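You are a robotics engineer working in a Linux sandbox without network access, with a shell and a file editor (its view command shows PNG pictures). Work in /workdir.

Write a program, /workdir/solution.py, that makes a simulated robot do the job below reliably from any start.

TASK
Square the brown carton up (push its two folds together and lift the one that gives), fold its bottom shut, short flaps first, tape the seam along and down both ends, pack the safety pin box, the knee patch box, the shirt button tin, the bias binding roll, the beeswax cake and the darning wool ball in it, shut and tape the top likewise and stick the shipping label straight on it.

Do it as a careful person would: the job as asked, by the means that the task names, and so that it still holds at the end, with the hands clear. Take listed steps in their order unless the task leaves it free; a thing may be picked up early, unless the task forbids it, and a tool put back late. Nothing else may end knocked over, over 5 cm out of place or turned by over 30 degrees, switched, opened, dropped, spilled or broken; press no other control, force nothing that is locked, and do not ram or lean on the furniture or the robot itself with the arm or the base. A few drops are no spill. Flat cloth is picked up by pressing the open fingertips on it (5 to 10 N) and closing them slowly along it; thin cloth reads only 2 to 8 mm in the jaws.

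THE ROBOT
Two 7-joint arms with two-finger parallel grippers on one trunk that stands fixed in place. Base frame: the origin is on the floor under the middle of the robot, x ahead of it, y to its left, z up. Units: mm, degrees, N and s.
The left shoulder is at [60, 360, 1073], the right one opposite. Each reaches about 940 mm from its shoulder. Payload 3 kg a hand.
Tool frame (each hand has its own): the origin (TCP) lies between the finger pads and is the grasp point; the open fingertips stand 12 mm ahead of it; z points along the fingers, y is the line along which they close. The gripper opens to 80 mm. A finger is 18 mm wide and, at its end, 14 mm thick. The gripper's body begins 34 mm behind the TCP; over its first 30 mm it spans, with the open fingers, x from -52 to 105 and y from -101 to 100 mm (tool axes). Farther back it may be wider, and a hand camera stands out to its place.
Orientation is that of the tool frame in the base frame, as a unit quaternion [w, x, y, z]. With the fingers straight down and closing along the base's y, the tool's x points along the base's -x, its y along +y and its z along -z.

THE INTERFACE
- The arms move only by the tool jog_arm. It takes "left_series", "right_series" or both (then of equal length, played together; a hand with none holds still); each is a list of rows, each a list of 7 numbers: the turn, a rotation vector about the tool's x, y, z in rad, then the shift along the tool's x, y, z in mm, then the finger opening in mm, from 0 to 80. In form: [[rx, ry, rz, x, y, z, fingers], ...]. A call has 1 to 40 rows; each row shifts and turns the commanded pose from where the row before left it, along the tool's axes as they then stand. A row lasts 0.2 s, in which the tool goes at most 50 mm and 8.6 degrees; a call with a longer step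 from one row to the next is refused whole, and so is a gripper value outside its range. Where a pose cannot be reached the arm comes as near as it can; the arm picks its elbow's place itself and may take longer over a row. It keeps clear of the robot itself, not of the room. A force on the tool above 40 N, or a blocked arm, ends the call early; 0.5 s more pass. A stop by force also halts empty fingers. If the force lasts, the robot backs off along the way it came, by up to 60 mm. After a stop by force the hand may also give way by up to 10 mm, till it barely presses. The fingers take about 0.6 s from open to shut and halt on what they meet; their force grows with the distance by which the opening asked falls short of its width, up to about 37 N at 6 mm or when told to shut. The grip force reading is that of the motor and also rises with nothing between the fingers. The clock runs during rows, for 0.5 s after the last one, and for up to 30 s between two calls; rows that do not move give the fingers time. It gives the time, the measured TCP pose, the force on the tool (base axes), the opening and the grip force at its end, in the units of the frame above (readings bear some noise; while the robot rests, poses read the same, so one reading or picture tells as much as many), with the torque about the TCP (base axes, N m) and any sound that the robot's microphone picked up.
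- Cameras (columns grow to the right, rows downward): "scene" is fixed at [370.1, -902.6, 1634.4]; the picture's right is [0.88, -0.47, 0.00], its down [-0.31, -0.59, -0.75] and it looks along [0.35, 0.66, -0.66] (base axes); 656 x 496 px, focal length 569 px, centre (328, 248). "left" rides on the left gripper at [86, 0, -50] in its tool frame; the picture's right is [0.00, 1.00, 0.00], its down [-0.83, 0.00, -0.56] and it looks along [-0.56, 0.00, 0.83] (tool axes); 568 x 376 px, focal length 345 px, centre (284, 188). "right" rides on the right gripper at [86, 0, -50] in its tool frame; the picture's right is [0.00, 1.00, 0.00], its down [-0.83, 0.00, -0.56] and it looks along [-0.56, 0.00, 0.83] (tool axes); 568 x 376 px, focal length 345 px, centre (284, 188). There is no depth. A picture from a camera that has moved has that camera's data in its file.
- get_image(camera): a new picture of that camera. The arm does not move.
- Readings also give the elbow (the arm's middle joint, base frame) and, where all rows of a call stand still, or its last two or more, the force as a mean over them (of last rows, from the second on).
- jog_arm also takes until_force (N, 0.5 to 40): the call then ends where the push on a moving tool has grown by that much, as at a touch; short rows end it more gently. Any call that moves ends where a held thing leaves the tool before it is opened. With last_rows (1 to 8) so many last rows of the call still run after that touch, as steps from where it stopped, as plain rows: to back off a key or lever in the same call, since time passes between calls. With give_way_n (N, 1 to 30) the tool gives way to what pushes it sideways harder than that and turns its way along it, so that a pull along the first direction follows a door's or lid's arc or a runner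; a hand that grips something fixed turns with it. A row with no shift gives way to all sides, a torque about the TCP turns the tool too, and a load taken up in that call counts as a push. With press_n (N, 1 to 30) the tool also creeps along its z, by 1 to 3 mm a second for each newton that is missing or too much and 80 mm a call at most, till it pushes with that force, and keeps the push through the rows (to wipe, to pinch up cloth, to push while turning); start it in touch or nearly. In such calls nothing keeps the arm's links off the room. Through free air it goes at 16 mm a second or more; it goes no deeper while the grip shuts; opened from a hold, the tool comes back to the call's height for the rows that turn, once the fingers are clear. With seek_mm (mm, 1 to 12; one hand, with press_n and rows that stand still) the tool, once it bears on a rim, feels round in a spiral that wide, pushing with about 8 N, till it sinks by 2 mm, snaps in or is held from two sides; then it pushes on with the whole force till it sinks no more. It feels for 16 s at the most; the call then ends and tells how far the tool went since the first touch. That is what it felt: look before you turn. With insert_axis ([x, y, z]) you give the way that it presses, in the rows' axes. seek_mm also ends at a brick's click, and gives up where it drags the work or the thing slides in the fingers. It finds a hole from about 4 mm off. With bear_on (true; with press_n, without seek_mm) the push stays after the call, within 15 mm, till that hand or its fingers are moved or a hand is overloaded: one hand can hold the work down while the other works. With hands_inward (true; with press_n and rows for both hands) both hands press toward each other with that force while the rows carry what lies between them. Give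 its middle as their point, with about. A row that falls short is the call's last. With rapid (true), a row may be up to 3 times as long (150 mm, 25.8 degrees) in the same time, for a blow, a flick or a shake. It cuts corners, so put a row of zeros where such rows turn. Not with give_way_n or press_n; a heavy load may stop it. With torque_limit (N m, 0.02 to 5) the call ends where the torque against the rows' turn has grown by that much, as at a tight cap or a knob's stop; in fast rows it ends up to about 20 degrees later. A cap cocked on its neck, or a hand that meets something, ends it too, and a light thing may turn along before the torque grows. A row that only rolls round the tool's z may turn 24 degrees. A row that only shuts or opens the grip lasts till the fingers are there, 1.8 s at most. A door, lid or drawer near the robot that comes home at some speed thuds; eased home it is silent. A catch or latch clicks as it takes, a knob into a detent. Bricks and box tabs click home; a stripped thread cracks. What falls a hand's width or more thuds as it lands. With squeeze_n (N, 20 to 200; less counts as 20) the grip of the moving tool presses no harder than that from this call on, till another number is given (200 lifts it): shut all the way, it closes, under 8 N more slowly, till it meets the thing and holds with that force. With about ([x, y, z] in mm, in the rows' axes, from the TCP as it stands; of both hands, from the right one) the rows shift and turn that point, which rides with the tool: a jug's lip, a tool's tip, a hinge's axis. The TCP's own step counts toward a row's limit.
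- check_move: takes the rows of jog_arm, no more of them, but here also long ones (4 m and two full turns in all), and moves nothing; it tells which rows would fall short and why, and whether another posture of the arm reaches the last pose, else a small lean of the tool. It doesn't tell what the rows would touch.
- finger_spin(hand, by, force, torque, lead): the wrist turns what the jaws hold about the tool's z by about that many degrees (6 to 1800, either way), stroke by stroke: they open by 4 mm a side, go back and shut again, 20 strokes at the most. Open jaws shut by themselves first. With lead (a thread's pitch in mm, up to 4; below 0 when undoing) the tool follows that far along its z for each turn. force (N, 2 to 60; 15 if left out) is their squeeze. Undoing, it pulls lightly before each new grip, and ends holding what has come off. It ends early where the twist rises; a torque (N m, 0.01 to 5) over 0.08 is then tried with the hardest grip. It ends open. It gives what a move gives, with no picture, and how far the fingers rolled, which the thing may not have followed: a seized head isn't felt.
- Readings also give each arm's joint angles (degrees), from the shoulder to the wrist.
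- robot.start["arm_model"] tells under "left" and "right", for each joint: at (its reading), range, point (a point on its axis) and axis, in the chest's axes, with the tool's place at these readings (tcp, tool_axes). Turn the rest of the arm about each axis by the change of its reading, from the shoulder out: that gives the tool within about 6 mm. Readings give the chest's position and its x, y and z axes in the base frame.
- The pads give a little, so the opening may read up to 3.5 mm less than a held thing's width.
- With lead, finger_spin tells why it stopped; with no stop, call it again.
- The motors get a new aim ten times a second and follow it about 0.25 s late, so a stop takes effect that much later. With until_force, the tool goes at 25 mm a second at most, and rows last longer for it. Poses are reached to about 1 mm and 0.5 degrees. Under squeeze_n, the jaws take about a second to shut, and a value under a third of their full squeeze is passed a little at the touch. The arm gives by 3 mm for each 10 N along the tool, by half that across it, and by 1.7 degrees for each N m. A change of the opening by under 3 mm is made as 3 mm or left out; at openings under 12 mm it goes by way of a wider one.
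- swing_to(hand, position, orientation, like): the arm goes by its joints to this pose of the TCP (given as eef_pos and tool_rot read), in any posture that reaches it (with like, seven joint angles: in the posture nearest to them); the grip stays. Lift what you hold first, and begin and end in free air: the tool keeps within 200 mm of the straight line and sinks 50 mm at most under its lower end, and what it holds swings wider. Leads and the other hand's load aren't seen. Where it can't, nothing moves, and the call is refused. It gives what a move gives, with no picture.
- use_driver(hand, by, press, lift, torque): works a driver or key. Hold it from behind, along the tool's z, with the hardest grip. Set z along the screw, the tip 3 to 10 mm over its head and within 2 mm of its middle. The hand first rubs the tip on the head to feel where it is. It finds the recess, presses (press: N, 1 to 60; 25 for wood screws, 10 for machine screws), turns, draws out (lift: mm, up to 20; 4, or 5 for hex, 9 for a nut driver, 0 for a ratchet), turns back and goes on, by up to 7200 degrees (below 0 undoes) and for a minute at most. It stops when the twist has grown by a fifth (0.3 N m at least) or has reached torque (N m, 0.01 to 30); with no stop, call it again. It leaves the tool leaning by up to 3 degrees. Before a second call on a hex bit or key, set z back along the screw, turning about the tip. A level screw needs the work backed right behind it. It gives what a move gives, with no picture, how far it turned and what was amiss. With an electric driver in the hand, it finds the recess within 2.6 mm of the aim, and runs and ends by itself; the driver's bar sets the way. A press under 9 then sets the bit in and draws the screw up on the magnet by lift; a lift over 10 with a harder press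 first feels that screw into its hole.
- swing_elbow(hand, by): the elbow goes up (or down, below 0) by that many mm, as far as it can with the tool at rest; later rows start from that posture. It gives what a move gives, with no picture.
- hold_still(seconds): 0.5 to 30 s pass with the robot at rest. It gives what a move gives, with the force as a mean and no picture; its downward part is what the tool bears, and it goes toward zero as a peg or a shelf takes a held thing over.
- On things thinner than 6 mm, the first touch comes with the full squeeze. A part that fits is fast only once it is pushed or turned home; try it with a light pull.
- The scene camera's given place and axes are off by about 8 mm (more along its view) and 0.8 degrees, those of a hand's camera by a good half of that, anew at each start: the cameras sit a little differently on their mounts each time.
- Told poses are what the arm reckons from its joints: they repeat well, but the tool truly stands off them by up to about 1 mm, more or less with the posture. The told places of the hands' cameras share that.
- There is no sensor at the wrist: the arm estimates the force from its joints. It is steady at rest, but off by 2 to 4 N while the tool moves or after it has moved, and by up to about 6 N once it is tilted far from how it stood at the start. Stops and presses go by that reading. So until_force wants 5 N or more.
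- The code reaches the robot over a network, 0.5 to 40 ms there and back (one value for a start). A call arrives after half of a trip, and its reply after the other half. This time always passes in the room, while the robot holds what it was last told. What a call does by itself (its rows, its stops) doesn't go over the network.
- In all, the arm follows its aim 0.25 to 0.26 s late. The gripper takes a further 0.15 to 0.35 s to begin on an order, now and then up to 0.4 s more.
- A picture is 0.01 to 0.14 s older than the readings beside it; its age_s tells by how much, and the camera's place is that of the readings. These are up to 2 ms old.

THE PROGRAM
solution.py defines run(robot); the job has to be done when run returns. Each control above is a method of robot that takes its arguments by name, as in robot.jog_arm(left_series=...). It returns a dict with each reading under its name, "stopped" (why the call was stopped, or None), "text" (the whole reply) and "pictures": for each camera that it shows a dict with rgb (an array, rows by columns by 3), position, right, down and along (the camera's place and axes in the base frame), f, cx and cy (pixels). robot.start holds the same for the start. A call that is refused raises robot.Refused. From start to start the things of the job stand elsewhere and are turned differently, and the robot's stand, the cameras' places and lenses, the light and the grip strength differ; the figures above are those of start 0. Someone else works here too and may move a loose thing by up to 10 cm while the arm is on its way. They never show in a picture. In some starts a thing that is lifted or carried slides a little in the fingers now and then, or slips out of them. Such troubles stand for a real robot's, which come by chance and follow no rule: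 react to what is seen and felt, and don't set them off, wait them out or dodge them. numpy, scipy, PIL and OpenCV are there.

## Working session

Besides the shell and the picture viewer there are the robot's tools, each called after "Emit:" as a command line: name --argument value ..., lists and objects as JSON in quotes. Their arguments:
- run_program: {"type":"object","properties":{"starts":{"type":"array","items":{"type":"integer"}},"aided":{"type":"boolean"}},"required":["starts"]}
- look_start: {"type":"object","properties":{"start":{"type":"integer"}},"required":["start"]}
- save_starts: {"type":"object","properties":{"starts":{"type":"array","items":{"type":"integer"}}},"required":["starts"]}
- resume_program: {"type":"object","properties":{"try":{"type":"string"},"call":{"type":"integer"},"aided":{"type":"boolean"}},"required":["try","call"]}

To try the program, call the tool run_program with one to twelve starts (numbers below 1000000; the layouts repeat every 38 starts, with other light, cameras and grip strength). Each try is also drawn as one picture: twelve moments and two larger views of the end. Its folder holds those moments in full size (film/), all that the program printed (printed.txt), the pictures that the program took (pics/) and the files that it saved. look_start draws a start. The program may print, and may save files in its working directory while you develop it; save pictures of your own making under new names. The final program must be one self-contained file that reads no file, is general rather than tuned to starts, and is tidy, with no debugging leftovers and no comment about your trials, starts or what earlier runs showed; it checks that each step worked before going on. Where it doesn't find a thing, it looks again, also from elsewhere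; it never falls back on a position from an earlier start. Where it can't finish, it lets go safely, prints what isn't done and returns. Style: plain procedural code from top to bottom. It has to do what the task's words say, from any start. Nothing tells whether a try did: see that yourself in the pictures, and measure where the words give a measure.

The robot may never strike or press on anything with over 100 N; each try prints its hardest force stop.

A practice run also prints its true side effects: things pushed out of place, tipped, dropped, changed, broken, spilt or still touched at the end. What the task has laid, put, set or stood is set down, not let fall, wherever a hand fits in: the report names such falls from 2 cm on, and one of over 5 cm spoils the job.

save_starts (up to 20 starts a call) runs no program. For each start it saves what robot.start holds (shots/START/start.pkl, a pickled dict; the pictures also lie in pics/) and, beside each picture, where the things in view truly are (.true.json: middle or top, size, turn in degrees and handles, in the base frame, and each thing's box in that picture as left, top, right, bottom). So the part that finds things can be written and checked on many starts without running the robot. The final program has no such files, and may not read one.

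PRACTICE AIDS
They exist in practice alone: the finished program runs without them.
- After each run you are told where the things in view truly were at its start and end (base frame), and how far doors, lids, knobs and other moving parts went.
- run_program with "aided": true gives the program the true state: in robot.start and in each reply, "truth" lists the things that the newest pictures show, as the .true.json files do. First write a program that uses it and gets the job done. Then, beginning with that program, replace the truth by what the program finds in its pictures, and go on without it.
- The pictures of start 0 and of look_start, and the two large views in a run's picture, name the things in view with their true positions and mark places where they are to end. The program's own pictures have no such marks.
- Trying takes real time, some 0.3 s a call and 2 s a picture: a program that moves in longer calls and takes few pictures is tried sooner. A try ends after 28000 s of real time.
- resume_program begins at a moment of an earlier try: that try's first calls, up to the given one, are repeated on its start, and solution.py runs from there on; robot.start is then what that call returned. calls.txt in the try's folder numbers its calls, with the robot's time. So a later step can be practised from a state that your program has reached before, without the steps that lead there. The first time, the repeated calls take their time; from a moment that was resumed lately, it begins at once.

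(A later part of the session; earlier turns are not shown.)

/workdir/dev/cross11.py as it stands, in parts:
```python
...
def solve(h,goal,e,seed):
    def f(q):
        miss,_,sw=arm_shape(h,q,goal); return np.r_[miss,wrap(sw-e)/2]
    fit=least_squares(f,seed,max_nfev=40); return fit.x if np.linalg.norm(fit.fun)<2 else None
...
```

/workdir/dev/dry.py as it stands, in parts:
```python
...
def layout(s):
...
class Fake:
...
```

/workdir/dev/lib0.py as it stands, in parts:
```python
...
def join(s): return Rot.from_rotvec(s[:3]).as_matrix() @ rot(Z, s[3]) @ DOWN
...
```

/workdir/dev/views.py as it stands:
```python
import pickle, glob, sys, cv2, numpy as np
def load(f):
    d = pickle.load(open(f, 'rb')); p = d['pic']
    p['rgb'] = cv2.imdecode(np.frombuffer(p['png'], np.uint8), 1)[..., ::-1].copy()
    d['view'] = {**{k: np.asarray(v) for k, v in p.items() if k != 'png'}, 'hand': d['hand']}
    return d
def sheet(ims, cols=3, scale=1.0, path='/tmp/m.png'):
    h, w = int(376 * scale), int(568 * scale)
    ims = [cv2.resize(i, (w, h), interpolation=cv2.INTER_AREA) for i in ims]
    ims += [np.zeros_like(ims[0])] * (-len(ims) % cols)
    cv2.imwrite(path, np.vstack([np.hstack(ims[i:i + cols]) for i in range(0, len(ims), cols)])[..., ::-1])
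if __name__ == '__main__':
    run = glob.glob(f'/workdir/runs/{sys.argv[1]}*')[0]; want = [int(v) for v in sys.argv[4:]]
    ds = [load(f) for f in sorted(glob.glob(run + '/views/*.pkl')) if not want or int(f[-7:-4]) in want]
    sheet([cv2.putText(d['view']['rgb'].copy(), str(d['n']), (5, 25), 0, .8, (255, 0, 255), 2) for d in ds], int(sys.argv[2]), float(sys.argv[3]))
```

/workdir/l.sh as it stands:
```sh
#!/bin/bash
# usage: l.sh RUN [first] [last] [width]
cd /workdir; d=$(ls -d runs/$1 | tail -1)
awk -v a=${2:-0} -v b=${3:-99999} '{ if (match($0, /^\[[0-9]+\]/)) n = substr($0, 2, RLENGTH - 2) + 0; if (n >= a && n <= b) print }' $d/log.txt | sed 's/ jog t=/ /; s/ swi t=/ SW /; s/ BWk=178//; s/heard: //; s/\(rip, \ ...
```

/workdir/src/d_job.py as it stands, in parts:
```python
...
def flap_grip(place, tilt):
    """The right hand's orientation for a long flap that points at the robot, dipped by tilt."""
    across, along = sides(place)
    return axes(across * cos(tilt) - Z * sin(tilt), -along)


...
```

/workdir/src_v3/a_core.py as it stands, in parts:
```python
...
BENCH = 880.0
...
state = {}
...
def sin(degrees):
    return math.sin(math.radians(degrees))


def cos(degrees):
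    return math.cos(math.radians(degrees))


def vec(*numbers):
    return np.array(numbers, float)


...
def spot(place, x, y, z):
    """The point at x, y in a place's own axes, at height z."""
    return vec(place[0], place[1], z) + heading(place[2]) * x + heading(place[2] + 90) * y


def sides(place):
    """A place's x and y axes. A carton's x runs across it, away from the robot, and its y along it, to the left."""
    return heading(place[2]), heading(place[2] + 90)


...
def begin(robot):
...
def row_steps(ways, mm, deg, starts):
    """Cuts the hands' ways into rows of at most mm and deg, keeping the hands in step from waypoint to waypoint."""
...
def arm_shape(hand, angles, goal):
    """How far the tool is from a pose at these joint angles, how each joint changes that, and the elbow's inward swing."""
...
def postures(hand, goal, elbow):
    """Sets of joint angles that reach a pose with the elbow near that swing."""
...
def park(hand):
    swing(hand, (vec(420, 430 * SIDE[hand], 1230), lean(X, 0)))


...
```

```bash
cd /workdir && ./l.sh 092_start72 28 62 170; echo ======; ./l.sh 092_start75 28 62 170
```

```text
[28] park:305 SW 53 |r 419,-430,1229.9 F=1.0,-1.4,-0.6 g=79.9 q=-10,-34,-0,128,-0,86,-11
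   fit flat [ 692. -192.  168.] -> [ 699.2 -193.6  169.7] shear -1.6 share 0.59 [ 4. -4.  0. -1.]
   fit flat [ 699.2 -193.6  -10.3] -> [ 694.1 -199.    -9.9] shear 2.2 share 0.95 [1. 2. 2. 0.]
   find tape gun [ 773.9 -467.6    1.2] true None
   find label [ 640.3 -642.    15.8] true None
   find tray [745.4 140.2   2.1] true None
   find safety pin box [655.   90.5   6.2] true None
   find knee patch box [747.   93.7  -2.1] true None
   find shirt button tin [839.1  98.    0. ] true None
   find bias binding roll [652.2 182.3   0. ] true None
   find beeswax cake [743.9 186.    4. ] true None
   find darning wool ball [837.  189.4   0. ] true None
==== 1 squaring the carton up call 28 cpu 9 [ 694.1 -199.    -9.9]
[29] slide_flat:787 SW 60 |r 694,-198,1068.5 F=-0.2,-0.1,1.5 g=79.9 q=13,19,1,94,-0,68,30
[30] slide_flat:788 62 |r 694,-199,929.7 F=0.1,-0.4,0.8 g=79.9
[31] slide_flat:789 63 |r 695,-199,905.5 F=-0.9,1.5,-1.0 g=79.9
[32] slide_flat:791 64 |r 695,-199,905.1 F=-3.7,0.6,16.2 g=79.9
[33] slide_flat:792 68 |r 684,-194,905.2 F=-7.3,1.4,18.6 g=79.9
[34] slide_flat:793 70 |r 684,-195,1069.3 F=-2.1,-0.2,1.8 g=79.9
[35] look_down:568 SW 74 |r 732,-195,1270.6 F=-2.8,-0.7,1.7 g=79.9 q=6,6,10,94,-13,48,-159
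[36] look_down:569 photo right
[37] look_down:568 SW 76 |r 572,-195,1270.9 F=-3.6,-1.3,2.2 g=79.9 q=21,-22,-0,123,-16,47,-152
[38] look_down:569 photo right
   find flat carton [ 635.7 -270.5  -77.7] true None
   fit flat [ 635.7 -270.5  102.3] -> [ 636.5 -271.7  102.7] shear 1.7 share 0.96 [-0.  1.  1. -0.]
[39] slide_flat:787 SW 81 |r 637,-272,1068.4 F=2.6,0.1,0.3 g=79.9 q=8,6,0,111,-0,63,-32
[40] slide_flat:788 82 |r 637,-272,929.4 F=-1.5,-1.4,1.6 g=79.9
[41] slide_flat:789 84 |r 637,-272,905.2 F=-2.3,0.2,1.6 g=79.9
[42] slide_flat:791 85 |r 637,-272,904.3 F=-6.7,-4.4,20.0 g=79.9
[43] slide_flat:792 91 |r 685,-192,903.9 F=-1.7,1.9,15.0 g=79.9
[44] slide_flat:793 93 |r 684,-195,1069.1 F=-0.6,-1.6,0.8 g=79.9
[45] look_down:568 SW 99 |r 733,-195,1270.4 F=-2.4,-0.1,0.5 g=79.9 q=10,6,5,94,-12,48,-159
[46] look_down:569 photo right
[47] look_down:568 SW 101 |r 573,-195,1270.5 F=-2.8,-0.4,0.6 g=79.9 q=19,-21,1,124,-15,46,-153
[48] look_down:569 photo right
   find flat carton [ 766.  -230.2  -69.7] true None
   fit flat [ 766.  -230.2  -69.7] -> [ 767.6 -229.   -70.1] shear 1.6 share 0.92 [-2.  0.  3.  2.]
[49] slide_flat:787 SW 107 |r 768,-229,1068.6 F=0.4,-0.3,1.0 g=79.9 q=12,33,-3,72,2,75,55
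[50] slide_flat:788 109 |r 768,-229,929.2 F=1.1,-1.1,1.0 g=79.9
[51] slide_flat:789 110 |r 768,-228,905.4 F=1.0,-1.0,1.2 g=79.9
[52] slide_flat:791 111 |r 768,-228,905.2 F=-5.0,-2.4,16.2 g=79.9
[53] slide_flat:792 117 |r 685,-195,905.3 F=-2.5,-1.6,17.9 g=79.9
[54] slide_flat:793 120 |r 684,-195,1068.6 F=-0.3,-0.8,0.0 g=79.9
[55] look_down:568 SW 124 |r 733,-195,1271.1 F=-3.0,0.3,1.5 g=79.9 q=9,6,6,94,-12,48,-159
[56] look_down:569 photo right
[57] look_down:568 SW 125 |r 573,-195,1270.4 F=-1.9,0.9,-1.1 g=79.9 q=21,-21,0,123,-16,47,-152
[58] look_down:569 photo right
   find flat carton [ 641.7 -276.4  -74.4] true None
   fit flat [ 641.7 -276.4  105.6] -> [ 643.  -276.7  105.8] shear 1.6 share 0.90 [-0.  1.  1.  0.]
[59] square_up:839 SW 129 |r 843,-221,1063.2 F=-0.7,-1.2,0.4 g=79.9 q=10,51,0,44,0,80,-186
TROUBLE no posture reaches a pose ['do:1486', 'open_sleeve:1399', 'square_up:840', 'swing:299', 'swing_straight:285']
======
[28] park:305 SW 52 |r 420,-431,1229.8 F=-1.8,-0.8,0.3 g=80.0 q=-11,-34,-0,128,0,86,-11
   fit flat [ 736. -136.    0.] -> [ 7.349e+02 -1.339e+02 -3.000e-01] shear 1.7 share 0.72 [-2.  1.  1. -1.]
   fit flat [ 7.349e+02 -1.339e+02 -3.000e-01] -> [ 7.344e+02 -1.344e+02 -1.000e-01] shear 2.3 share 0.96 [ 2. -4. -0.  1.]
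   find tape gun [ 758.1 -419.3   -0. ] true None
   find label [ 682.4 -560.2   -0. ] true None
   find tray [878.7 281.6 -88.2] true None
   find safety pin box [830.2 372.1 -84.2] true None
   find knee patch box [833.5 279.5  87.6] true None
   find shirt button tin [836.1 187.6   0. ] true None
   find bias binding roll [922.1 375.    0. ] true None
   find beeswax cake [925.5 281.8 -24.9] true None
   find darning wool ball [928.2 189.5  -0. ] true None
==== 1 squaring the carton up call 28 cpu 9 [ 7.344e+02 -1.344e+02 -1.000e-01]
[29] slide_flat:787 SW 59 |r 735,-135,1068.4 F=-1.8,0.3,0.1 g=80.0 q=18,30,1,76,-0,74,19
[30] slide_flat:788 60 |r 734,-134,928.9 F=0.8,0.6,-0.6 g=80.0
[31] slide_flat:789 62 |r 734,-134,905.7 F=-1.1,-0.7,1.5 g=80.0
[32] slide_flat:791 63 |r 734,-134,905.4 F=-7.7,-3.1,17.6 g=80.0
[33] slide_flat:792 64 |r 708,-117,905.4 F=5.2,-2.6,16.8 g=80.0
[34] slide_flat:793 67 |r 704,-115,1068.8 F=0.9,1.1,0.8 g=80.0
[35] look_down:568 SW 72 |r 739,-115,1270.1 F=-1.3,-1.7,-0.3 g=80.0 q=20,12,2,85,-16,52,-151
[36] look_down:569 photo right
[37] look_down:568 SW 73 |r 592,-115,1270.4 F=0.4,-2.0,-0.2 g=80.0 q=28,-12,0,114,-20,49,-143
[38] look_down:569 photo right
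   find flat carton [ 643.5 -182.3  -89.9] true None
   fit flat [ 643.5 -182.3   90.1] -> [ 644.3 -183.    90.4] shear 1.8 share 0.97 [-0.  2.  1. -0.]
[39] slide_flat:787 SW 78 |r 645,-183,1069.0 F=-0.3,0.4,1.6 g=80.0 q=20,11,-3,105,1,65,-29
[40] slide_flat:788 79 |r 645,-184,929.6 F=-1.0,0.4,1.9 g=80.0
[41] slide_flat:789 81 |r 645,-183,905.4 F=-0.8,1.7,0.6 g=80.0
[42] slide_flat:791 82 |r 645,-184,904.3 F=-4.3,-2.2,19.9 g=80.0
[43] slide_flat:792 88 |r 706,-113,904.0 F=1.0,2.5,14.5 g=80.0
[44] slide_flat:793 90 |r 704,-115,1068.7 F=-0.8,-0.2,-1.0 g=80.0
[45] look_down:568 SW 96 |r 739,-115,1270.4 F=1.7,-1.3,0.2 g=80.0 q=19,12,4,85,-16,52,-151
[46] look_down:569 photo right
[47] look_down:568 SW 98 |r 593,-115,1269.9 F=-0.1,-1.4,-0.7 g=80.0 q=27,-12,1,114,-20,49,-143
[48] look_down:569 photo right
   find flat carton [ 770.8 -175.3  -88.1] true None
   fit flat [ 770.8 -175.3  -88.1] -> [ 772.2 -175.7  -88.2] shear 2.4 share 0.99 [ 0.  0. -1.  2.]
[49] slide_flat:787 SW 104 |r 772,-176,1069.2 F=-1.4,0.2,1.6 g=80.0 q=16,37,-2,66,1,78,58
[50] slide_flat:788 106 |r 772,-176,929.7 F=0.0,-1.3,-0.5 g=80.0
[51] slide_flat:789 107 |r 772,-176,905.5 F=-1.4,1.4,3.1 g=79.8
[52] slide_flat:791 108 |r 772,-176,905.4 F=-7.5,-0.6,17.7 g=79.8
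[53] slide_flat:792 114 |r 705,-113,905.2 F=-1.1,2.9,19.9 g=79.8
[54] slide_flat:793 116 |r 704,-115,1068.1 F=0.6,0.9,-1.8 g=80.0
[55] look_down:568 SW 120 |r 739,-115,1270.6 F=1.3,-1.9,-0.2 g=80.0 q=18,12,5,85,-17,52,-151
[56] look_down:569 photo right
[57] look_down:568 SW 122 |r 593,-115,1270.6 F=0.7,1.5,-0.1 g=80.0 q=27,-12,1,114,-20,49,-142
[58] look_down:569 photo right
   find flat carton [ 703.3 -116.2  -28. ] true None
   fit flat [ 703.3 -116.2  -28. ] -> [ 703.1 -114.5  -28.6] shear 2.3 share 1.00 [ 0.  0. -1.  0.]
[59] square_up:839 SW 126 |r 604,-297,1062.6 F=-0.6,-0.2,-0.7 g=80.0 q=14,2,-6,116,-5,65,-51
TROUBLE no posture reaches a pose ['do:1486', 'open_sleeve:1399', 'square_up:840', 'swing:299', 'swing_straight:285']
```

```bash
cd /workdir && python3 - <<'P'
import sys; sys.path.insert(0,'dev')
from views import *
ds = [load(f'runs/092_start{s}/views/{n:03d}.pkl') for s, n in ((72,36),(72,38),(46,99),(75,36),(75,38),(46,101))]
sheet([cv2.putText(d['view']['rgb'].copy(), str(d['n']), (5, 25), 0, .8, (255, 0, 255), 2) for d in ds], 3, 1.0)
P
./l.sh 092_start51 28 330 150 | grep -v "photo" | grep -n "====\|fit\|find\|TROUBLE\|BACK" | cut -c1-150 | head -80
```

```text
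2:   fit flat [584. -36.  30.] -> [584.9 -30.9  27.3] shear 3.1 share 0.36 [-4.  9. -8. -7.]
3:   fit flat [584.9 -30.9  27.3] -> [588.4 -33.9  27. ] shear 2.2 share 0.97 [ 3.  3.  0. -1.]
4:   find tape gun [ 616.  -338.3    6.7] true None
5:   find label [ 583.2 -506.4  -21.8] true None
6:   find tray [705.9 331.5  33. ] true None
7:   find safety pin box [757.9 420.3  37.2] true None
8:   find knee patch box [680.6 370.   28.9] true None
9:   find shirt button tin [603.3 319.9   0. ] true None
10:   find bias binding roll [808.3 342.8   0. ] true None
11:   find beeswax cake [732.3 292.3 -26.9] true None
12:   find darning wool ball [655.4 242.3  -0. ] true None
13:==== 1 squaring the carton up call 28 cpu 9 [588.4 -33.9  27. ]
22:   find flat carton [735.9 -38.3   1.5] true None
23:   fit flat [735.9 -38.3   1.5] -> [735.5 -37.3   1.1] shear 2.1 share 1.00 [-1.  1.  0. -1.]
26:   fit flat [735.5 -37.3   1.1] -> [734.5 -37.5   1.3] shear 2.0 share 1.00 [ 1.  2. -0. -2.]
45:   fit lying [734.5 -37.5   1.3] -> [715.9 -31.2  -6. ] shear 1.8 share 0.97 [ 2.  3. -0.  2.]
49:   find flat carton [717.2 -32.7  -5.7] true None
50:   fit flat [717.2 -32.7  -5.7] -> [717.  -31.3  -6.2] shear 2.1 share 0.99 [ 0.  1. -0.  2.]
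59:   find flat carton [732.9 -37.5   0. ] true None
60:   fit flat [732.9 -37.5   0. ] -> [ 7.326e+02 -3.650e+01 -2.000e-01] shear 2.3 share 0.99 [-0.  1. -1. -1.]
63:   fit flat [ 7.326e+02 -3.650e+01 -2.000e-01] -> [ 7.316e+02 -3.610e+01 -1.000e-01] shear 2.1 share 0.98 [ 2.  3.  0. -3.]
82:   fit lying [ 7.316e+02 -3.610e+01 -1.000e-01] -> [710.5 -30.8  -7.4] shear 2.0 share 0.98 [ 1.  3. -0. -4.]
86:   find flat carton [711.4 -31.7  -7.4] true None
87:   fit flat [711.4 -31.7  -7.4] -> [711.3 -30.5  -7.7] shear 2.1 share 1.00 [ 0.  0. -1.  2.]
96:   find flat carton [732.5 -37.8  -0. ] true None
97:   fit flat [732.5 -37.8  -0. ] -> [ 7.321e+02 -3.660e+01 -3.000e-01] shear 2.2 share 1.00 [-1.  0. -0. -1.]
100:   fit flat [ 7.321e+02 -3.660e+01 -3.000e-01] -> [ 7.312e+02 -3.690e+01 -1.000e-01] shear 2.0 share 0.99 [ 1.  3.  1. -2.]
119:   fit lying [ 7.312e+02 -3.690e+01 -1.000e-01] -> [710.5 -30.   -6.9] shear 1.6 share 0.95 [ 1.  3. -1.  3.]
123:   find flat carton [711.8 -31.9  -7. ] true None
124:   fit flat [711.8 -31.9  -7. ] -> [711.5 -30.6  -7.4] shear 2.0 share 0.99 [-0.  1. -0.  2.]
133:   find flat carton [732.4 -36.4   0. ] true None
134:   fit flat [732.4 -36.4   0. ] -> [ 7.318e+02 -3.510e+01 -2.000e-01] shear 2.2 share 1.00 [-0.  1.  0. -1.]
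137:   fit flat [ 7.318e+02 -3.510e+01 -2.000e-01] -> [730.8 -35.4   0. ] shear 2.0 share 0.99 [ 1.  2.  1. -3.]
151:   fit lying [730.8 -35.4   0. ] -> [730.3 -64.6  -0. ] shear 35.2 share 1.00 [ 1.  0. -1. -3.]
152:==== 2 standing it on end call 174 cpu 26 [730.3 -64.6  -0. ]
162:==== 3 folding the bottom call 183 cpu 28 [600.  -10.    4.8]
165:   fit sleeve [600.  -10.    4.8] -> [602.9 -11.5   4.4] shear 37.0 share 0.94 [ 0.  1. -3.  1.]
192:==== 4 taping the bottom call 213 cpu 30 [602.9 -11.5   4.4]
195:   fit bottom up [602.9 -11.5   4.4] -> [587.6 -14.8   9.8] shear 90.5 share 0.82 [93. 88. 92. 88.]
197:   find tape gun [ 610.7 -364.3   -2.7] true None
199:   find tape gun [ 611.2 -364.6   -2.9] true None
235:==== 5 laying it on its side call 256 cpu 33 [587.6 -14.8   9.8]
238:   fit bottom up [587.6 -14.8   9.8] -> [589.  -15.8  10.1] shear 90.2 share 0.90 [91. 88. 89. 88.]
248:==== 6 standing it upright call 269 cpu 35 [653.8  -5.5   4.8]
251:   fit on its side [653.8  -5.5   4.8] -> [654.4  -4.6   4. ] shear 89.7 share 0.88 [3. 1. 2. 0.]
261:==== 7 opening the short flaps call 282 cpu 37 [600.  -10.    4.8]
264:   fit open [600.  -10.    4.8] -> [600.4 -11.2   4. ] shear 90.1 share 0.90 [3. 2. 2. 0.]
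270:==== 8 turning it for packing call 291 cpu 39 [600.4 -11.2   4. ]
273:   fit open [600.4 -11.2   4. ] -> [599.7 -10.7   3.7] shear 90.0 share 0.96 [  1. -49.   2. -49.]
282:==== 9 opening the long flaps call 303 cpu 40 [600. -50.  55.]
285:   fit open [600. -50.  55.] -> [600.8 -49.3  54.5] shear 90.6 share 0.94 [ -0. -48.   4. -48.]
294:   fit open [600.8 -49.3  54.5] -> [600.4 -48.7  54.3] shear 90.1 share 0.92 [-80. -49. -73. -48.]
295:==== 10 packing call 317 cpu 42 [600.4 -48.7  54.3]
298:   find safety pin box [774.8 441.1  66.3] true None
300:   find safety pin box [776.  442.1  66.7] true None
```

View /tmp/m.png

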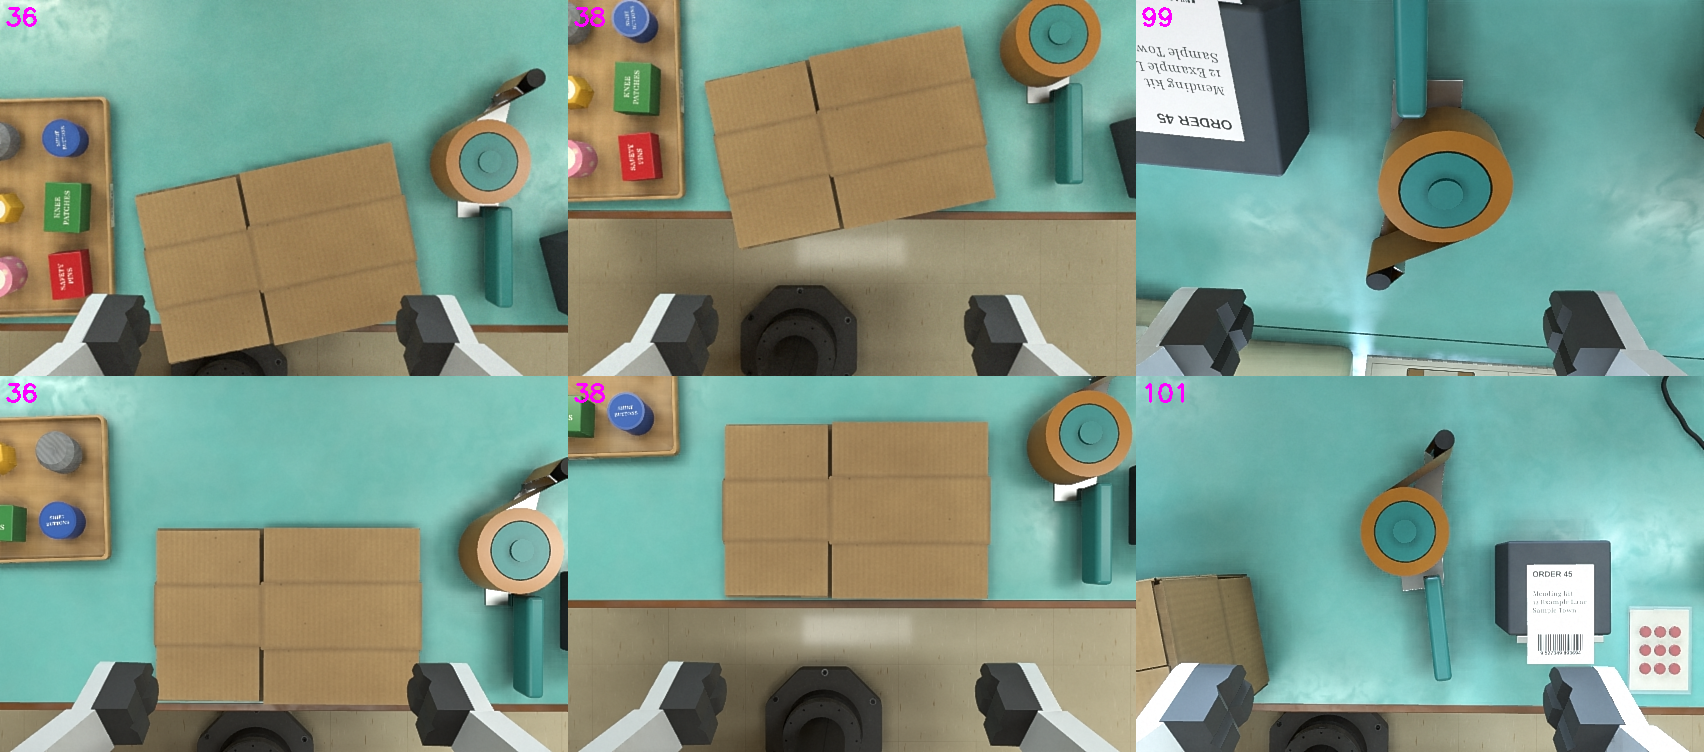

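```bash
cd /workdir && ./l.sh 092_start51 29 66 150; echo ...; ./l.sh 092_start51 158 174 150; echo =====; grep -n "passed its limit" runs/092_start52/log.txt | cut -c1-250
```

```text
[29] slide_flat:787 SW 60 |r 588,-33,1068.9 F=0.0,0.1,1.1 g=80.0 q=31,13,1,102,-0,65,19
[30] slide_flat:788 61 |r 588,-34,928.7 F=-0.1,0.5,1.2 g=80.0
[31] slide_flat:789 63 |r 588,-34,905.8 F=0.0,-0.2,2.5 g=80.0
[32] slide_flat:791 64 |r 589,-34,905.5 F=-5.7,-4.3,20.5 g=80.0
[33] slide_flat:792 70 |r 736,-38,905.4 F=4.2,-3.9,16.9 g=80.0
[34] slide_flat:793 72 |r 733,-35,1068.6 F=0.7,0.4,-1.0 g=80.0
[35] look_down:568 SW 77 |r 739,-35,1270.2 F=-0.5,-0.5,0.8 g=80.0 q=25,20,5,73,-21,58,-144
[36] look_down:569 photo right
[37] look_down:568 SW 79 |r 620,-35,1270.8 F=-1.5,0.1,-0.1 g=80.0 q=27,-0,7,100,-23,53,-136
[38] look_down:569 photo right
   find flat carton [735.9 -38.3   1.5] true None
   fit flat [735.9 -38.3   1.5] -> [735.5 -37.3   1.1] shear 2.1 share 1.00 [-1.  1.  0. -1.]
[39] square_up:839 SW 82 |r 739,-245,1062.8 F=0.1,0.5,0.2 g=80.0 q=11,26,0,83,-6,72,-78
[40] square_up:840 SW 85 |l 732,174,1060.9 F=0.3,0.7,0.5 g=80.0 q=12,26,2,84,8,68,-78
[41] square_up:841 photo left
[42] square_up:841 photo right
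   fit flat [735.5 -37.3   1.1] -> [734.5 -37.5   1.3] shear 2.0 share 1.00 [ 1.  2. -0. -2.]
[43] push_folds:822 87 |l 729,170,930.7 F=0.5,1.8,0.8 g=40.0 |r 739,-242,932.9 F=1.1,0.3,0.6 g=40.0
[44] push_folds:823 89 |l 731,168,905.0 F=-4.3,3.7,19.2 g=39.4 |r 738,-240,894.7 F=0.1,0.9,0.3 g=40.0
[45] push_folds:824 91 |l 734,160,905.3 F=1.2,12.7,18.4 g=40.0 |r 738,-232,903.3 F=-0.3,-7.6,-0.1 g=40.0
[46] push_folds:826 93 |l 735,153,905.9 F=1.9,11.2,18.3 g=40.3 |r 738,-226,903.3 F=-1.2,-14.3,1.6 g=40.0
[47] push_folds:826 93 |l 735,153,905.7 F=1.4,14.8,19.2 g=40.3 |r 739,-226,903.8 F=-1.3,-15.0,1.3 g=40.0
[48] push_folds:826 94 |l 735,153,905.8 F=-0.1,17.4,18.4 g=40.0 |r 738,-226,903.8 F=-0.8,-17.0,1.3 g=40.0
[49] push_folds:826 95 |l 735,152,905.7 F=-0.2,19.1,19.5 g=40.0 |r 739,-226,903.6 F=-1.6,-20.3,1.8 g=40.0
[50] push_folds:826 95 |l 735,150,905.2 F=1.2,19.1,18.8 g=40.3 |r 739,-224,904.0 F=-1.6,-18.7,1.4 g=40.0
[51] push_folds:826 96 |l 735,149,905.2 F=1.1,19.2,17.8 g=40.3 |r 739,-223,903.6 F=-2.3,-20.4,1.9 g=40.0
[52] push_folds:826 97 |l 732,142,900.5 F=0.9,10.4,11.0 g=40.0 |r 739,-217,904.4 F=1.2,-12.7,0.3 g=40.3
[53] push_folds:826 98 |l 732,141,900.5 F=0.0,11.5,11.8 g=40.0 |r 739,-217,904.0 F=1.2,-13.7,0.3 g=40.3
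[54] push_folds:826 98 |l 732,140,900.8 F=-0.7,11.6,11.9 g=40.0 |r 739,-215,904.3 F=0.7,-13.8,0.1 g=40.0
[55] push_folds:826 99 |l 732,138,900.7 F=0.8,10.9,12.7 g=40.0 |r 739,-215,904.5 F=0.4,-15.5,-0.1 g=40.0
[56] push_folds:829 102 |l 730,154,900.0 F=-0.1,-4.1,10.0 g=40.0 |r 738,-222,938.1 F=-0.7,0.9,0.1 g=40.0
[57] push_folds:830 111 |l 732,78,901.2 F=0.0,-2.7,6.0 g=40.0 |r 739,-236,1017.5 F=0.4,0.2,0.3 g=40.0
[58] push_folds:830 113 |l 730,131,900.5 F=0.3,-3.0,3.3 g=40.0 |r 738,-223,983.4 F=-0.6,1.0,1.8 g=40.0
[59] push_folds:831 115 |l 730,131,900.5 F=0.4,-2.5,2.9 g=40.0 |r 739,-248,983.5 F=0.2,1.9,0.7 g=40.0
[60] push_folds:832 117 |l 730,173,1090.9 F=-0.1,0.0,0.0 g=40.0 |r 740,-260,1113.9 F=0.1,0.5,0.3 g=40.0
[61] square_up:844 photo left
[62] square_up:844 photo right
   fit lying [734.5 -37.5   1.3] -> [715.9 -31.2  -6. ] shear 1.8 share 0.97 [ 2.  3. -0.  2.]
[63] park:305 SW 121 |l 421,429,1229.2 F=-0.1,1.1,1.8 g=40.0 q=-10,-34,-1,128,-0,86,-10
[64] look_down:568 SW 123 |r 739,-37,1270.5 F=-0.7,0.4,-0.2 g=40.0 q=26,20,4,74,-20,58,-145
[65] look_down:569 photo right
[66] look_down:568 SW 125 |r 624,-38,1270.3 F=-0.3,0.4,0.2 g=40.0 q=27,-0,6,100,-23,53,-137
...
[158] square_up:841 photo left
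[159] square_up:841 photo right
   fit flat [ 7.318e+02 -3.510e+01 -2.000e-01] -> [730.8 -35.4   0. ] shear 2.0 share 0.99 [ 1.  2.  1. -3.]
[160] push_folds:822 289 |l 731,173,931.2 F=0.5,0.6,0.2 g=40.0 |r 731,-241,932.6 F=0.6,0.1,-0.1 g=40.0
[161] push_folds:823 291 |l 731,170,893.6 F=0.5,1.5,0.6 g=40.0 |r 731,-238,894.0 F=-0.5,0.3,0.7 g=40.0
[162] push_folds:824 293 |l 731,160,894.0 F=-0.6,6.1,-0.4 g=40.0 |r 731,-228,902.8 F=-1.0,-3.5,0.7 g=40.0
[163] push_folds:826 294 |l 732,160,894.1 F=-1.0,20.9,1.4 g=40.0 |r 731,-228,903.4 F=-1.2,-17.8,1.2 g=40.0
[164] push_folds:826 295 |l 732,160,894.1 F=-1.1,23.3,1.4 g=40.0 |r 732,-227,903.4 F=-0.7,-21.0,1.3 g=40.0
[165] push_folds:826 296 |l 733,160,894.1 F=-0.8,26.0,1.2 g=40.0 |r 732,-227,902.6 F=-0.5,-21.7,1.5 g=40.0
[166] push_folds:826 297 |l 733,160,894.1 F=-0.9,28.0,1.8 g=40.0 |r 732,-227,903.1 F=-0.1,-25.2,2.4 g=40.0
[167] push_folds:826 297 |l 733,160,894.1 F=-1.6,30.1,1.8 g=40.0 |r 732,-227,903.8 F=-0.9,-28.2,2.6 g=40.0
[168] push_folds:829 300 |l 731,163,894.0 F=-0.2,6.0,1.0 g=40.0 |r 731,-222,936.5 F=-0.4,-3.3,0.9 g=40.0
[169] push_folds:830 310 |l 731,82,899.2 F=0.8,2.3,2.7 g=40.0 |r 731,-234,1015.9 F=-0.3,-1.1,0.3 g=40.0
[170] push_folds:830 312 |l 731,134,898.2 F=0.4,0.0,-0.3 g=40.0 |r 731,-222,982.9 F=0.6,0.1,0.8 g=40.0
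[171] push_folds:831 314 |l 731,134,898.2 F=0.3,-0.1,-0.3 g=40.0 |r 731,-246,982.1 F=-0.7,-0.2,0.4 g=40.0
[172] push_folds:832 316 |l 731,175,1090.3 F=0.2,1.0,-1.0 g=40.0 |r 731,-258,1112.4 F=-0.4,1.0,0.6 g=40.0
[173] square_up:844 photo left
[174] square_up:844 photo right
   fit lying [730.8 -35.4   0. ] -> [730.3 -64.6  -0. ] shear 35.2 share 1.00 [ 1.  0. -1. -3.]
==== 2 standing it on end call 174 cpu 26 [730.3 -64.6  -0. ]
=====
224:[191] splay_flaps:1013 jog t=409 |l 670,3,950.8 F=1.8,5.1,3.1 g=40.5 |r 535,-195,963.3 F=-0.6,-1.7,8.2 g=40.5 <stopped in row 32 (right hand): the force on the tool passed its limit at 45 N (the readings are from after the stop)>
```

```bash
cd /workdir && python3 dev/views.py 092_start51 3 1.0 36 38 41 42 61 62; ls runs/092_start51/views | head -40 | tr '\n' ' '
```

```text
002.pkl 004.pkl 007.pkl 009.pkl 011.pkl 013.pkl 016.pkl 018.pkl 020.pkl 023.pkl 025.pkl 027.pkl 036.pkl 038.pkl 041.pkl 042.pkl 061.pkl 062.pkl 065.pkl 067.pkl 075.pkl 077.pkl 080.pkl 081.pkl 100.pkl 101.pkl 104.pkl 106.pkl 114.pkl 116.pkl 119.pkl 120.pkl 139.pkl 140.pkl 143.pkl 145.pkl 153.pkl 155.pkl 158.pkl 159.pkl 
```

View /tmp/m.png

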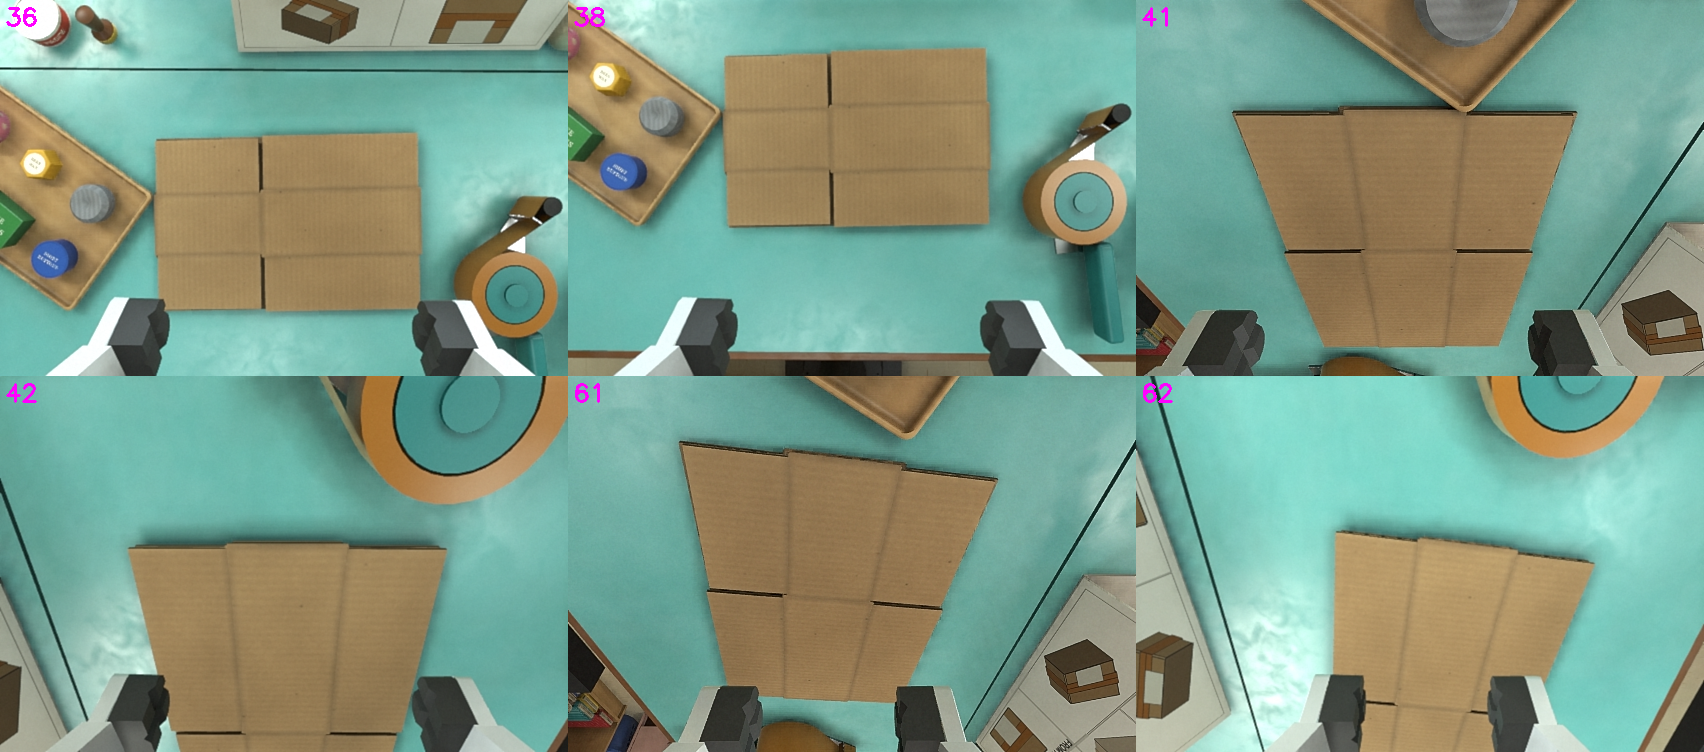

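```bash
cd /workdir && ./l.sh 092_start52 178 212 190; for s in 42 45 48 50 52 53 55 51; do echo $s; grep -h "splay_flaps:1013" runs/092_start$s/log.txt | cut -c1-130; done
```

```text
[178] take_near_flap:892 380 |l 520,6,1075.1 F=-1.3,1.2,0.5 g=63.8
[179] take_near_flap:893 381 |l 520,5,1035.9 F=-1.7,1.0,-0.1 g=63.8
[180] pinch:858 383 |l 520,5,1035.7 F=-1.8,1.2,-0.3 g=3.4
[181] drag_round:1037 388 |l 543,-151,1036.0 F=-2.0,0.5,1.2 g=3.4
[182] turn_for_packing:1431 390 |l 543,-150,1036.1 F=-2.0,0.4,1.5 g=30.4
[183] turn_for_packing:1432 391 |l 543,-150,1129.9 F=-0.7,1.5,-0.9 g=30.4
==== 9 opening the long flaps call 183 cpu 26 [600.  -95.6  55. ]
[184] views_of_carton:696 SW 393 |l 467,63,1203.7 F=-1.4,1.2,-1.1 g=30.4 q=33,-16,2,119,4,67,-16
[185] views_of_carton:696 SW 395 |r 467,-254,1203.6 F=0.8,-1.1,0.0 g=40.3 q=12,-30,0,131,7,71,-40
[186] views_of_carton:698 photo left
[187] views_of_carton:698 photo right
   fit open [600.  -95.6  55. ] -> [598.9 -96.8  55. ] shear 89.7 share 0.96 [ -0. -47.   1. -48.]
[188] splay_flaps:1010 SW 398 |r 563,-147,1130.7 F=0.1,-1.0,0.2 g=40.3 q=60,-14,-37,127,3,47,-35
[189] splay_flaps:1010 SW 400 |l 634,-46,1129.7 F=-2.9,0.6,0.5 g=30.4 q=11,31,27,70,6,81,-91
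[190] splay_flaps:1011 402 |l 634,-47,1043.0 F=-1.9,0.9,2.4 g=40.5 |r 563,-147,1042.5 F=-0.4,-1.5,1.7 g=40.3
[191] splay_flaps:1013 409 |l 670,3,950.8 F=1.8,5.1,3.1 g=40.5 |r 535,-195,963.3 F=-0.6,-1.7,8.2 g=40.5 <stopped in row 32 (right hand): the force on the tool passed its limit at 45 N (the r
   BACK OFF left
[192] back_off:310 411 |l 672,5,952.1 F=0.4,3.1,3.1 g=52.4 |r 534,-195,963.3 F=-0.5,-2.6,8.2 g=40.3
[193] back_off:314 414 |l 634,22,1158.1 F=-1.9,0.0,-0.4 g=52.4 |r 534,-195,963.3 F=-0.3,-2.0,7.8 g=40.2
   BACK OFF right
[194] back_off:310 416 |r 534,-196,966.3 F=-0.8,-1.2,1.9 g=52.2
[195] back_off:314 419 |r 496,-208,1157.5 F=0.9,0.2,-0.9 g=52.4
[196] views_of_carton:696 SW 422 |l 466,62,1204.0 F=-0.9,0.0,-0.1 g=52.4 q=34,-17,2,120,3,67,-16
[197] views_of_carton:696 SW 424 |r 466,-255,1203.9 F=0.0,0.1,-0.5 g=52.4 q=12,-30,0,131,6,71,-40
[198] views_of_carton:698 photo left
[199] views_of_carton:698 photo right
   fit open [598.9 -96.8  55. ] -> [606.9 -81.2  55.6] shear 89.9 share 0.91 [-31. -47.  25. -48.]
[200] splay_flaps:1010 SW 427 |r 572,-132,1130.0 F=-1.1,-1.7,0.8 g=52.4 q=75,-14,-51,125,0,47,-32
[201] splay_flaps:1010 SW 430 |l 642,-30,1130.0 F=-2.4,0.8,1.9 g=52.4 q=10,31,26,71,6,82,-92
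[202] splay_flaps:1011 432 |l 642,-30,1042.5 F=-2.7,0.7,1.6 g=40.5 |r 572,-132,1043.0 F=0.4,-1.4,1.4 g=40.3
[203] splay_flaps:1013 440 |l 680,28,970.4 F=-2.2,2.4,1.0 g=40.2 |r 533,-190,970.9 F=-0.1,-0.5,1.7 g=40.3
[204] splay_flaps:1013 442 |l 681,28,1012.2 F=-1.4,1.6,-0.3 g=40.5 |r 533,-190,1012.3 F=0.5,-0.6,-0.8 g=40.3
[205] splay_flaps:1014 443 |l 680,27,1110.0 F=-1.2,2.1,0.0 g=40.5 |r 532,-190,1110.1 F=0.4,-0.9,-0.7 g=40.3
[206] views_of_carton:696 SW 446 |l 474,77,1204.1 F=0.4,0.7,-0.4 g=40.5 q=34,-17,-0,120,3,67,-18
[207] views_of_carton:696 SW 448 |r 474,-239,1204.1 F=0.9,-0.9,-0.5 g=40.3 q=14,-28,0,130,6,70,-38
[208] views_of_carton:698 photo left
[209] views_of_carton:698 photo right
   fit open [606.9 -81.2  55.6] -> [608.  -80.9  55.8] shear 89.6 share 0.95 [-80. -47. -80. -48.]
==== 10 packing call 209 cpu 29 [608.  -80.9  55.8]
[210] park:305 SW 450 |r 420,-430,1229.9 F=0.2,0.3,-0.2 g=40.3 q=-10,-34,-1,128,-0,86,-11
[211] take_item:1271 SW 455 |l 393,235,1096.2 F=-0.8,1.1,-0.7 g=40.5 q=48,-52,-22,161,-38,54,-126
[212] has_moved:583 photo left
   find safety pin box [462.2 239.9   3.9] true None
42
[169] splay_flaps:1013 jog t=364 |l 590,124,1033.1 F=0.2,1.8,-1.4 g=40.5 |r 612,-166,1032.7 F=2.0,0.7,-1.0 g=40.3
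[190] splay_flaps:1013 jog t=407 |l 675,33,971.2 F=1.6,1.1,1.0 g=40.3 |r 525,-184,970.6 F=0.0,0.3,0.5 g=40.3
[191] splay_flaps:1013 jog t=409 |l 675,33,1012.2 F=0.4,1.2,-1.2 g=40.3 |r 526,-184,1012.0 F=0.0,1.1,-2.0 g=40.3
45
[174] splay_flaps:1013 jog t=366 |l 590,134,1032.3 F=1.2,-0.4,0.9 g=39.5 |r 615,-156,1032.9 F=-0.3,-0.9,-0.6 g=40.2
[195] splay_flaps:1013 jog t=408 |l 672,100,971.2 F=1.0,-0.3,0.9 g=40.5 |r 524,-119,971.1 F=-0.2,-1.0,2.7 g=40.5
[196] splay_flaps:1013 jog t=410 |l 673,100,1012.0 F=1.1,0.0,-0.4 g=40.5 |r 525,-118,1011.6 F=-0.8,-0.4,0.5 g=40.2
48
[169] splay_flaps:1013 jog t=361 |l 584,145,1032.5 F=0.6,2.3,-1.5 g=39.5 |r 615,-143,1032.2 F=-0.1,-0.1,-1.8 g=40.2
[190] splay_flaps:1013 jog t=405 |l 674,44,970.6 F=1.1,1.6,0.6 g=40.2 |r 523,-172,970.7 F=0.8,0.5,-0.8 g=40.2
[191] splay_flaps:1013 jog t=407 |l 674,44,1012.2 F=0.6,0.2,-0.6 g=40.2 |r 523,-172,1012.2 F=-0.1,0.4,-2.2 g=40.2
50
[188] splay_flaps:1013 jog t=406 |l 586,146,1032.4 F=-1.5,2.0,0.2 g=39.6 |r 615,-143,1032.8 F=0.4,-3.0,2.6 g=40.3
[209] splay_flaps:1013 jog t=449 |l 676,83,970.9 F=-1.7,-0.2,2.3 g=40.5 |r 525,-133,970.4 F=0.9,-1.2,2.6 g=40.0
[210] splay_flaps:1013 jog t=451 |l 676,83,1012.0 F=-1.0,0.7,-0.6 g=40.5 |r 525,-133,1011.6 F=0.0,-1.8,1.7 g=40.3
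52
[170] splay_flaps:1013 jog t=369 |l 586,143,1032.8 F=-0.1,0.6,-1.8 g=39.8 |r 614,-145,1032.6 F=0.0,-1.9,0.2 g=40.3
[191] splay_flaps:1013 jog t=409 |l 670,3,950.8 F=1.8,5.1,3.1 g=40.5 |r 535,-195,963.3 F=-0.6,-1.7,8.2 g=40.5 <stopped in row 32 (
[203] splay_flaps:1013 jog t=440 |l 680,28,970.4 F=-2.2,2.4,1.0 g=40.2 |r 533,-190,970.9 F=-0.1,-0.5,1.7 g=40.3
[204] splay_flaps:1013 jog t=442 |l 681,28,1012.2 F=-1.4,1.6,-0.3 g=40.5 |r 533,-190,1012.3 F=0.5,-0.6,-0.8 g=40.3
53
[190] splay_flaps:1013 jog t=408 |l 586,144,1033.1 F=-2.9,-0.3,0.9 g=39.7 |r 617,-144,1032.6 F=-0.2,0.4,-1.0 g=40.3
[211] splay_flaps:1013 jog t=451 |l 676,37,971.8 F=-0.3,0.4,2.7 g=40.4 |r 526,-178,970.6 F=-0.3,1.0,1.3 g=40.3
[212] splay_flaps:1013 jog t=453 |l 676,37,1011.9 F=-1.6,-0.6,0.0 g=40.4 |r 526,-178,1011.9 F=-1.4,0.9,-1.7 g=40.3
55
[169] splay_flaps:1013 jog t=367 |l 590,135,1032.4 F=2.0,0.5,0.8 g=39.6 |r 613,-155,1033.0 F=0.7,-0.5,0.3 g=40.3
[190] splay_flaps:1013 jog t=410 |l 676,44,970.7 F=1.6,-1.0,2.1 g=40.5 |r 526,-172,970.8 F=1.3,-0.4,0.7 g=40.3
[191] splay_flaps:1013 jog t=412 |l 676,44,1011.5 F=0.8,-0.6,1.5 g=40.3 |r 526,-172,1012.2 F=0.3,1.2,0.6 g=40.3
51
[290] splay_flaps:1013 jog t=574 |l 590,134,1032.7 F=0.2,1.4,0.1 g=40.3 |r 611,-155,1033.1 F=0.4,0.3,0.6 g=40.3
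[311] splay_flaps:1013 jog t=616 |l 677,58,971.2 F=-0.5,0.1,1.3 g=40.3 |r 524,-157,970.6 F=0.0,1.1,1.5 g=40.3
[312] splay_flaps:1013 jog t=618 |l 678,58,1012.5 F=-1.7,1.0,0.0 g=40.3 |r 524,-156,1011.8 F=-0.2,-0.5,-0.5 g=40.3
```

```bash
cd /workdir && for s in 42 45 46 48 50 51 52 53 55; do echo $s $(grep -h "==== 2" runs/092_start$s/log.txt | cut -d'[' -f2); grep -h "stand_on_end:87[456]" runs/092_start$s/log.txt | sed 's/F=[^ ]* //' | cut -c1-130; done
cat > dev/st2.py <<'P'
import sys; sys.path.insert(0,'/workdir/dev')
import dry
from dry import *
r = Fake(0, layout(0)); begin(r); park('right')
def rooms(flat, shear=36, box=vec(600,-10,5)):
    across = sides(flat)[0]
    flap = spot(flat, -109, 75 - 75 * cos(shear), BENCH + 5 + 150 * sin(shear))
    end = spot(box, 154 * sin(shear) - 66, -75 * cos(shear), BENCH + 231)
    way = [(flap - across * 50 + Z * 150, flap_grip(flat, 50)), (flap - across * 45 + Z * 20, flap_grip(flat, 32), 60), (flap + Z * 3, flap_grip(flat, 32)),
           (flap + Z * 60 + across * 10, flap_grip(flat, 45)), (flap + Z * 150 + across * 50, flap_grip(flat, 70)),
           (end + Z * 70, flap_grip(box, 95)), (end + Z * 20, flap_grip(box, 95))]
    out = []
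    for e in (0, -25, -50, -75):
        best = None
        for q in postures('right', way[0], e):
            a = q.copy(); low, high = state["model"]['right']["range"].T; room = 25; j = 0
            for goal in row_steps({'right': way}, 25, 6, {'right': way[0]})['right']:
                for _ in range(2):
                    miss, slope, swung = arm_shape('right', a, goal); a = a - slope.T @ np.linalg.solve(slope @ slope.T + 0.02 * np.eye(6), miss)
                sl = np.minimum(a - low, high - a)
                if sl.min() < room: room, j = sl.min(), sl.argmin() + 1
            if best is None or room > best[0]: best = (room, j, swung, q)
        out.append("      -      " if best is None else f"{best[0]:4.0f} j{best[1]} e{best[2]:4.0f} ")
    return "|".join(out)
for x in (560, 600, 640, 680):
    for y in (-60, -160):
        for yaw in (-20, 0, 15, 30): print(x, y, yaw, rooms(vec(x, y, yaw)))
P
OMP_NUM_THREADS=1 python3 dev/st2.py
```

```text
42 656.7 -154.5 -2.2]
[57] stand_on_end:874 swi t=115 |r 498,-134,1124.5 g=40.0 q=58,-27,-26,145,-58,38,-16
[58] stand_on_end:875 jog t=117 |r 504,-134,994.1 g=60.1
[59] stand_on_end:876 jog t=118 |r 549,-136,977.4 g=60.1
45 6.552e+02 -9.470e+01 2.000e-01]
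[57] stand_on_end:874 swi t=113 |r 496,-81,1122.2 g=40.0 q=33,-19,2,142,-45,31,-21
[58] stand_on_end:875 jog t=114 |r 501,-81,992.3 g=60.0
[59] stand_on_end:876 jog t=116 |r 547,-82,974.7 g=60.0
46 669.9 -52.9 24.5]
[57] stand_on_end:874 swi t=118 |r 519,-105,1123.3 g=40.0 q=92,-39,-60,141,-71,35,-36
[58] stand_on_end:875 jog t=119 |r 524,-103,993.2 g=60.0
[59] stand_on_end:876 jog t=121 |r 565,-85,976.8 g=60.0
48 599.1 -52.2 4.4]
[56] stand_on_end:874 swi t=115 |r 439,-49,1125.2 g=39.9 q=43,-24,-0,146,-46,34,-18
[57] stand_on_end:875 jog t=116 |r 444,-49,995.3 g=59.8
[58] stand_on_end:876 jog t=118 |r 490,-46,978.3 g=59.8
50 628.3 -26.1 27.4]
[74] stand_on_end:874 swi t=157 |r 481,-86,1123.2 g=40.0 q=-80,51,120,144,-79,46,-31
[75] stand_on_end:875 jog t=159 |r 485,-84,993.6 g=60.1
[76] stand_on_end:876 jog t=161 |r 524,-63,976.1 g=60.1
51 730.3 -64.6 -0. ]
[176] stand_on_end:874 swi t=323 |r 571,-51,1121.5 g=40.0 q=-42,-21,72,131,-5,22,-50
[177] stand_on_end:875 jog t=324 |r 576,-51,991.1 g=60.0
[178] stand_on_end:876 jog t=326 |r 622,-50,974.6 g=60.0
52 733.2 -59.1 -1.7]
[58] stand_on_end:874 swi t=120 |r 575,-40,1123.6 g=40.0 q=-47,-24,78,129,-0,23,-51
[59] stand_on_end:875 jog t=121 |r 581,-40,992.9 g=60.1
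[60] stand_on_end:876 jog t=123 |r 624,-41,976.9 g=60.1
53 703.6 -51.9 -10.4]
[78] stand_on_end:874 swi t=159 |r 549,-8,1124.1 g=40.0 q=29,-3,12,122,-46,43,-8
[79] stand_on_end:875 jog t=162 |r 555,-10,993.8 g=60.0
[80] stand_on_end:876 jog t=164 |r 599,-17,977.2 g=60.0
55 664.7 -104.2 21.2]
[57] stand_on_end:874 swi t=119 |r 512,-149,1124.5 g=40.0 q=-89,52,120,145,-79,47,-34
[58] stand_on_end:875 jog t=121 |r 516,-146,994.0 g=60.1
[59] stand_on_end:876 jog t=122 |r 557,-130,976.8 g=60.1Traceback (most recent call last):
  File "/workdir/dev/st2.py", line 4, in <module>
    r = Fake(0, layout(0)); begin(r); park('right')
                                      ~~~~^^^^^^^^^
  File "<string>", line 305, in park
  File "<string>", line 299, in swing
  File "<string>", line 289, in swing_straight
  File "/workdir/dev/dry.py", line 75, in swing_to
    if VERB and any(v in self.w for v in VERB): print('  ', self.w, 'swing', hand[0], self.cmd[hand][0], self.q[hand], round(arm_shape(hand, self.q[hand], self.cmd[hand])[2]))
       ^^^^
NameError: name 'VERB' is not defined
```

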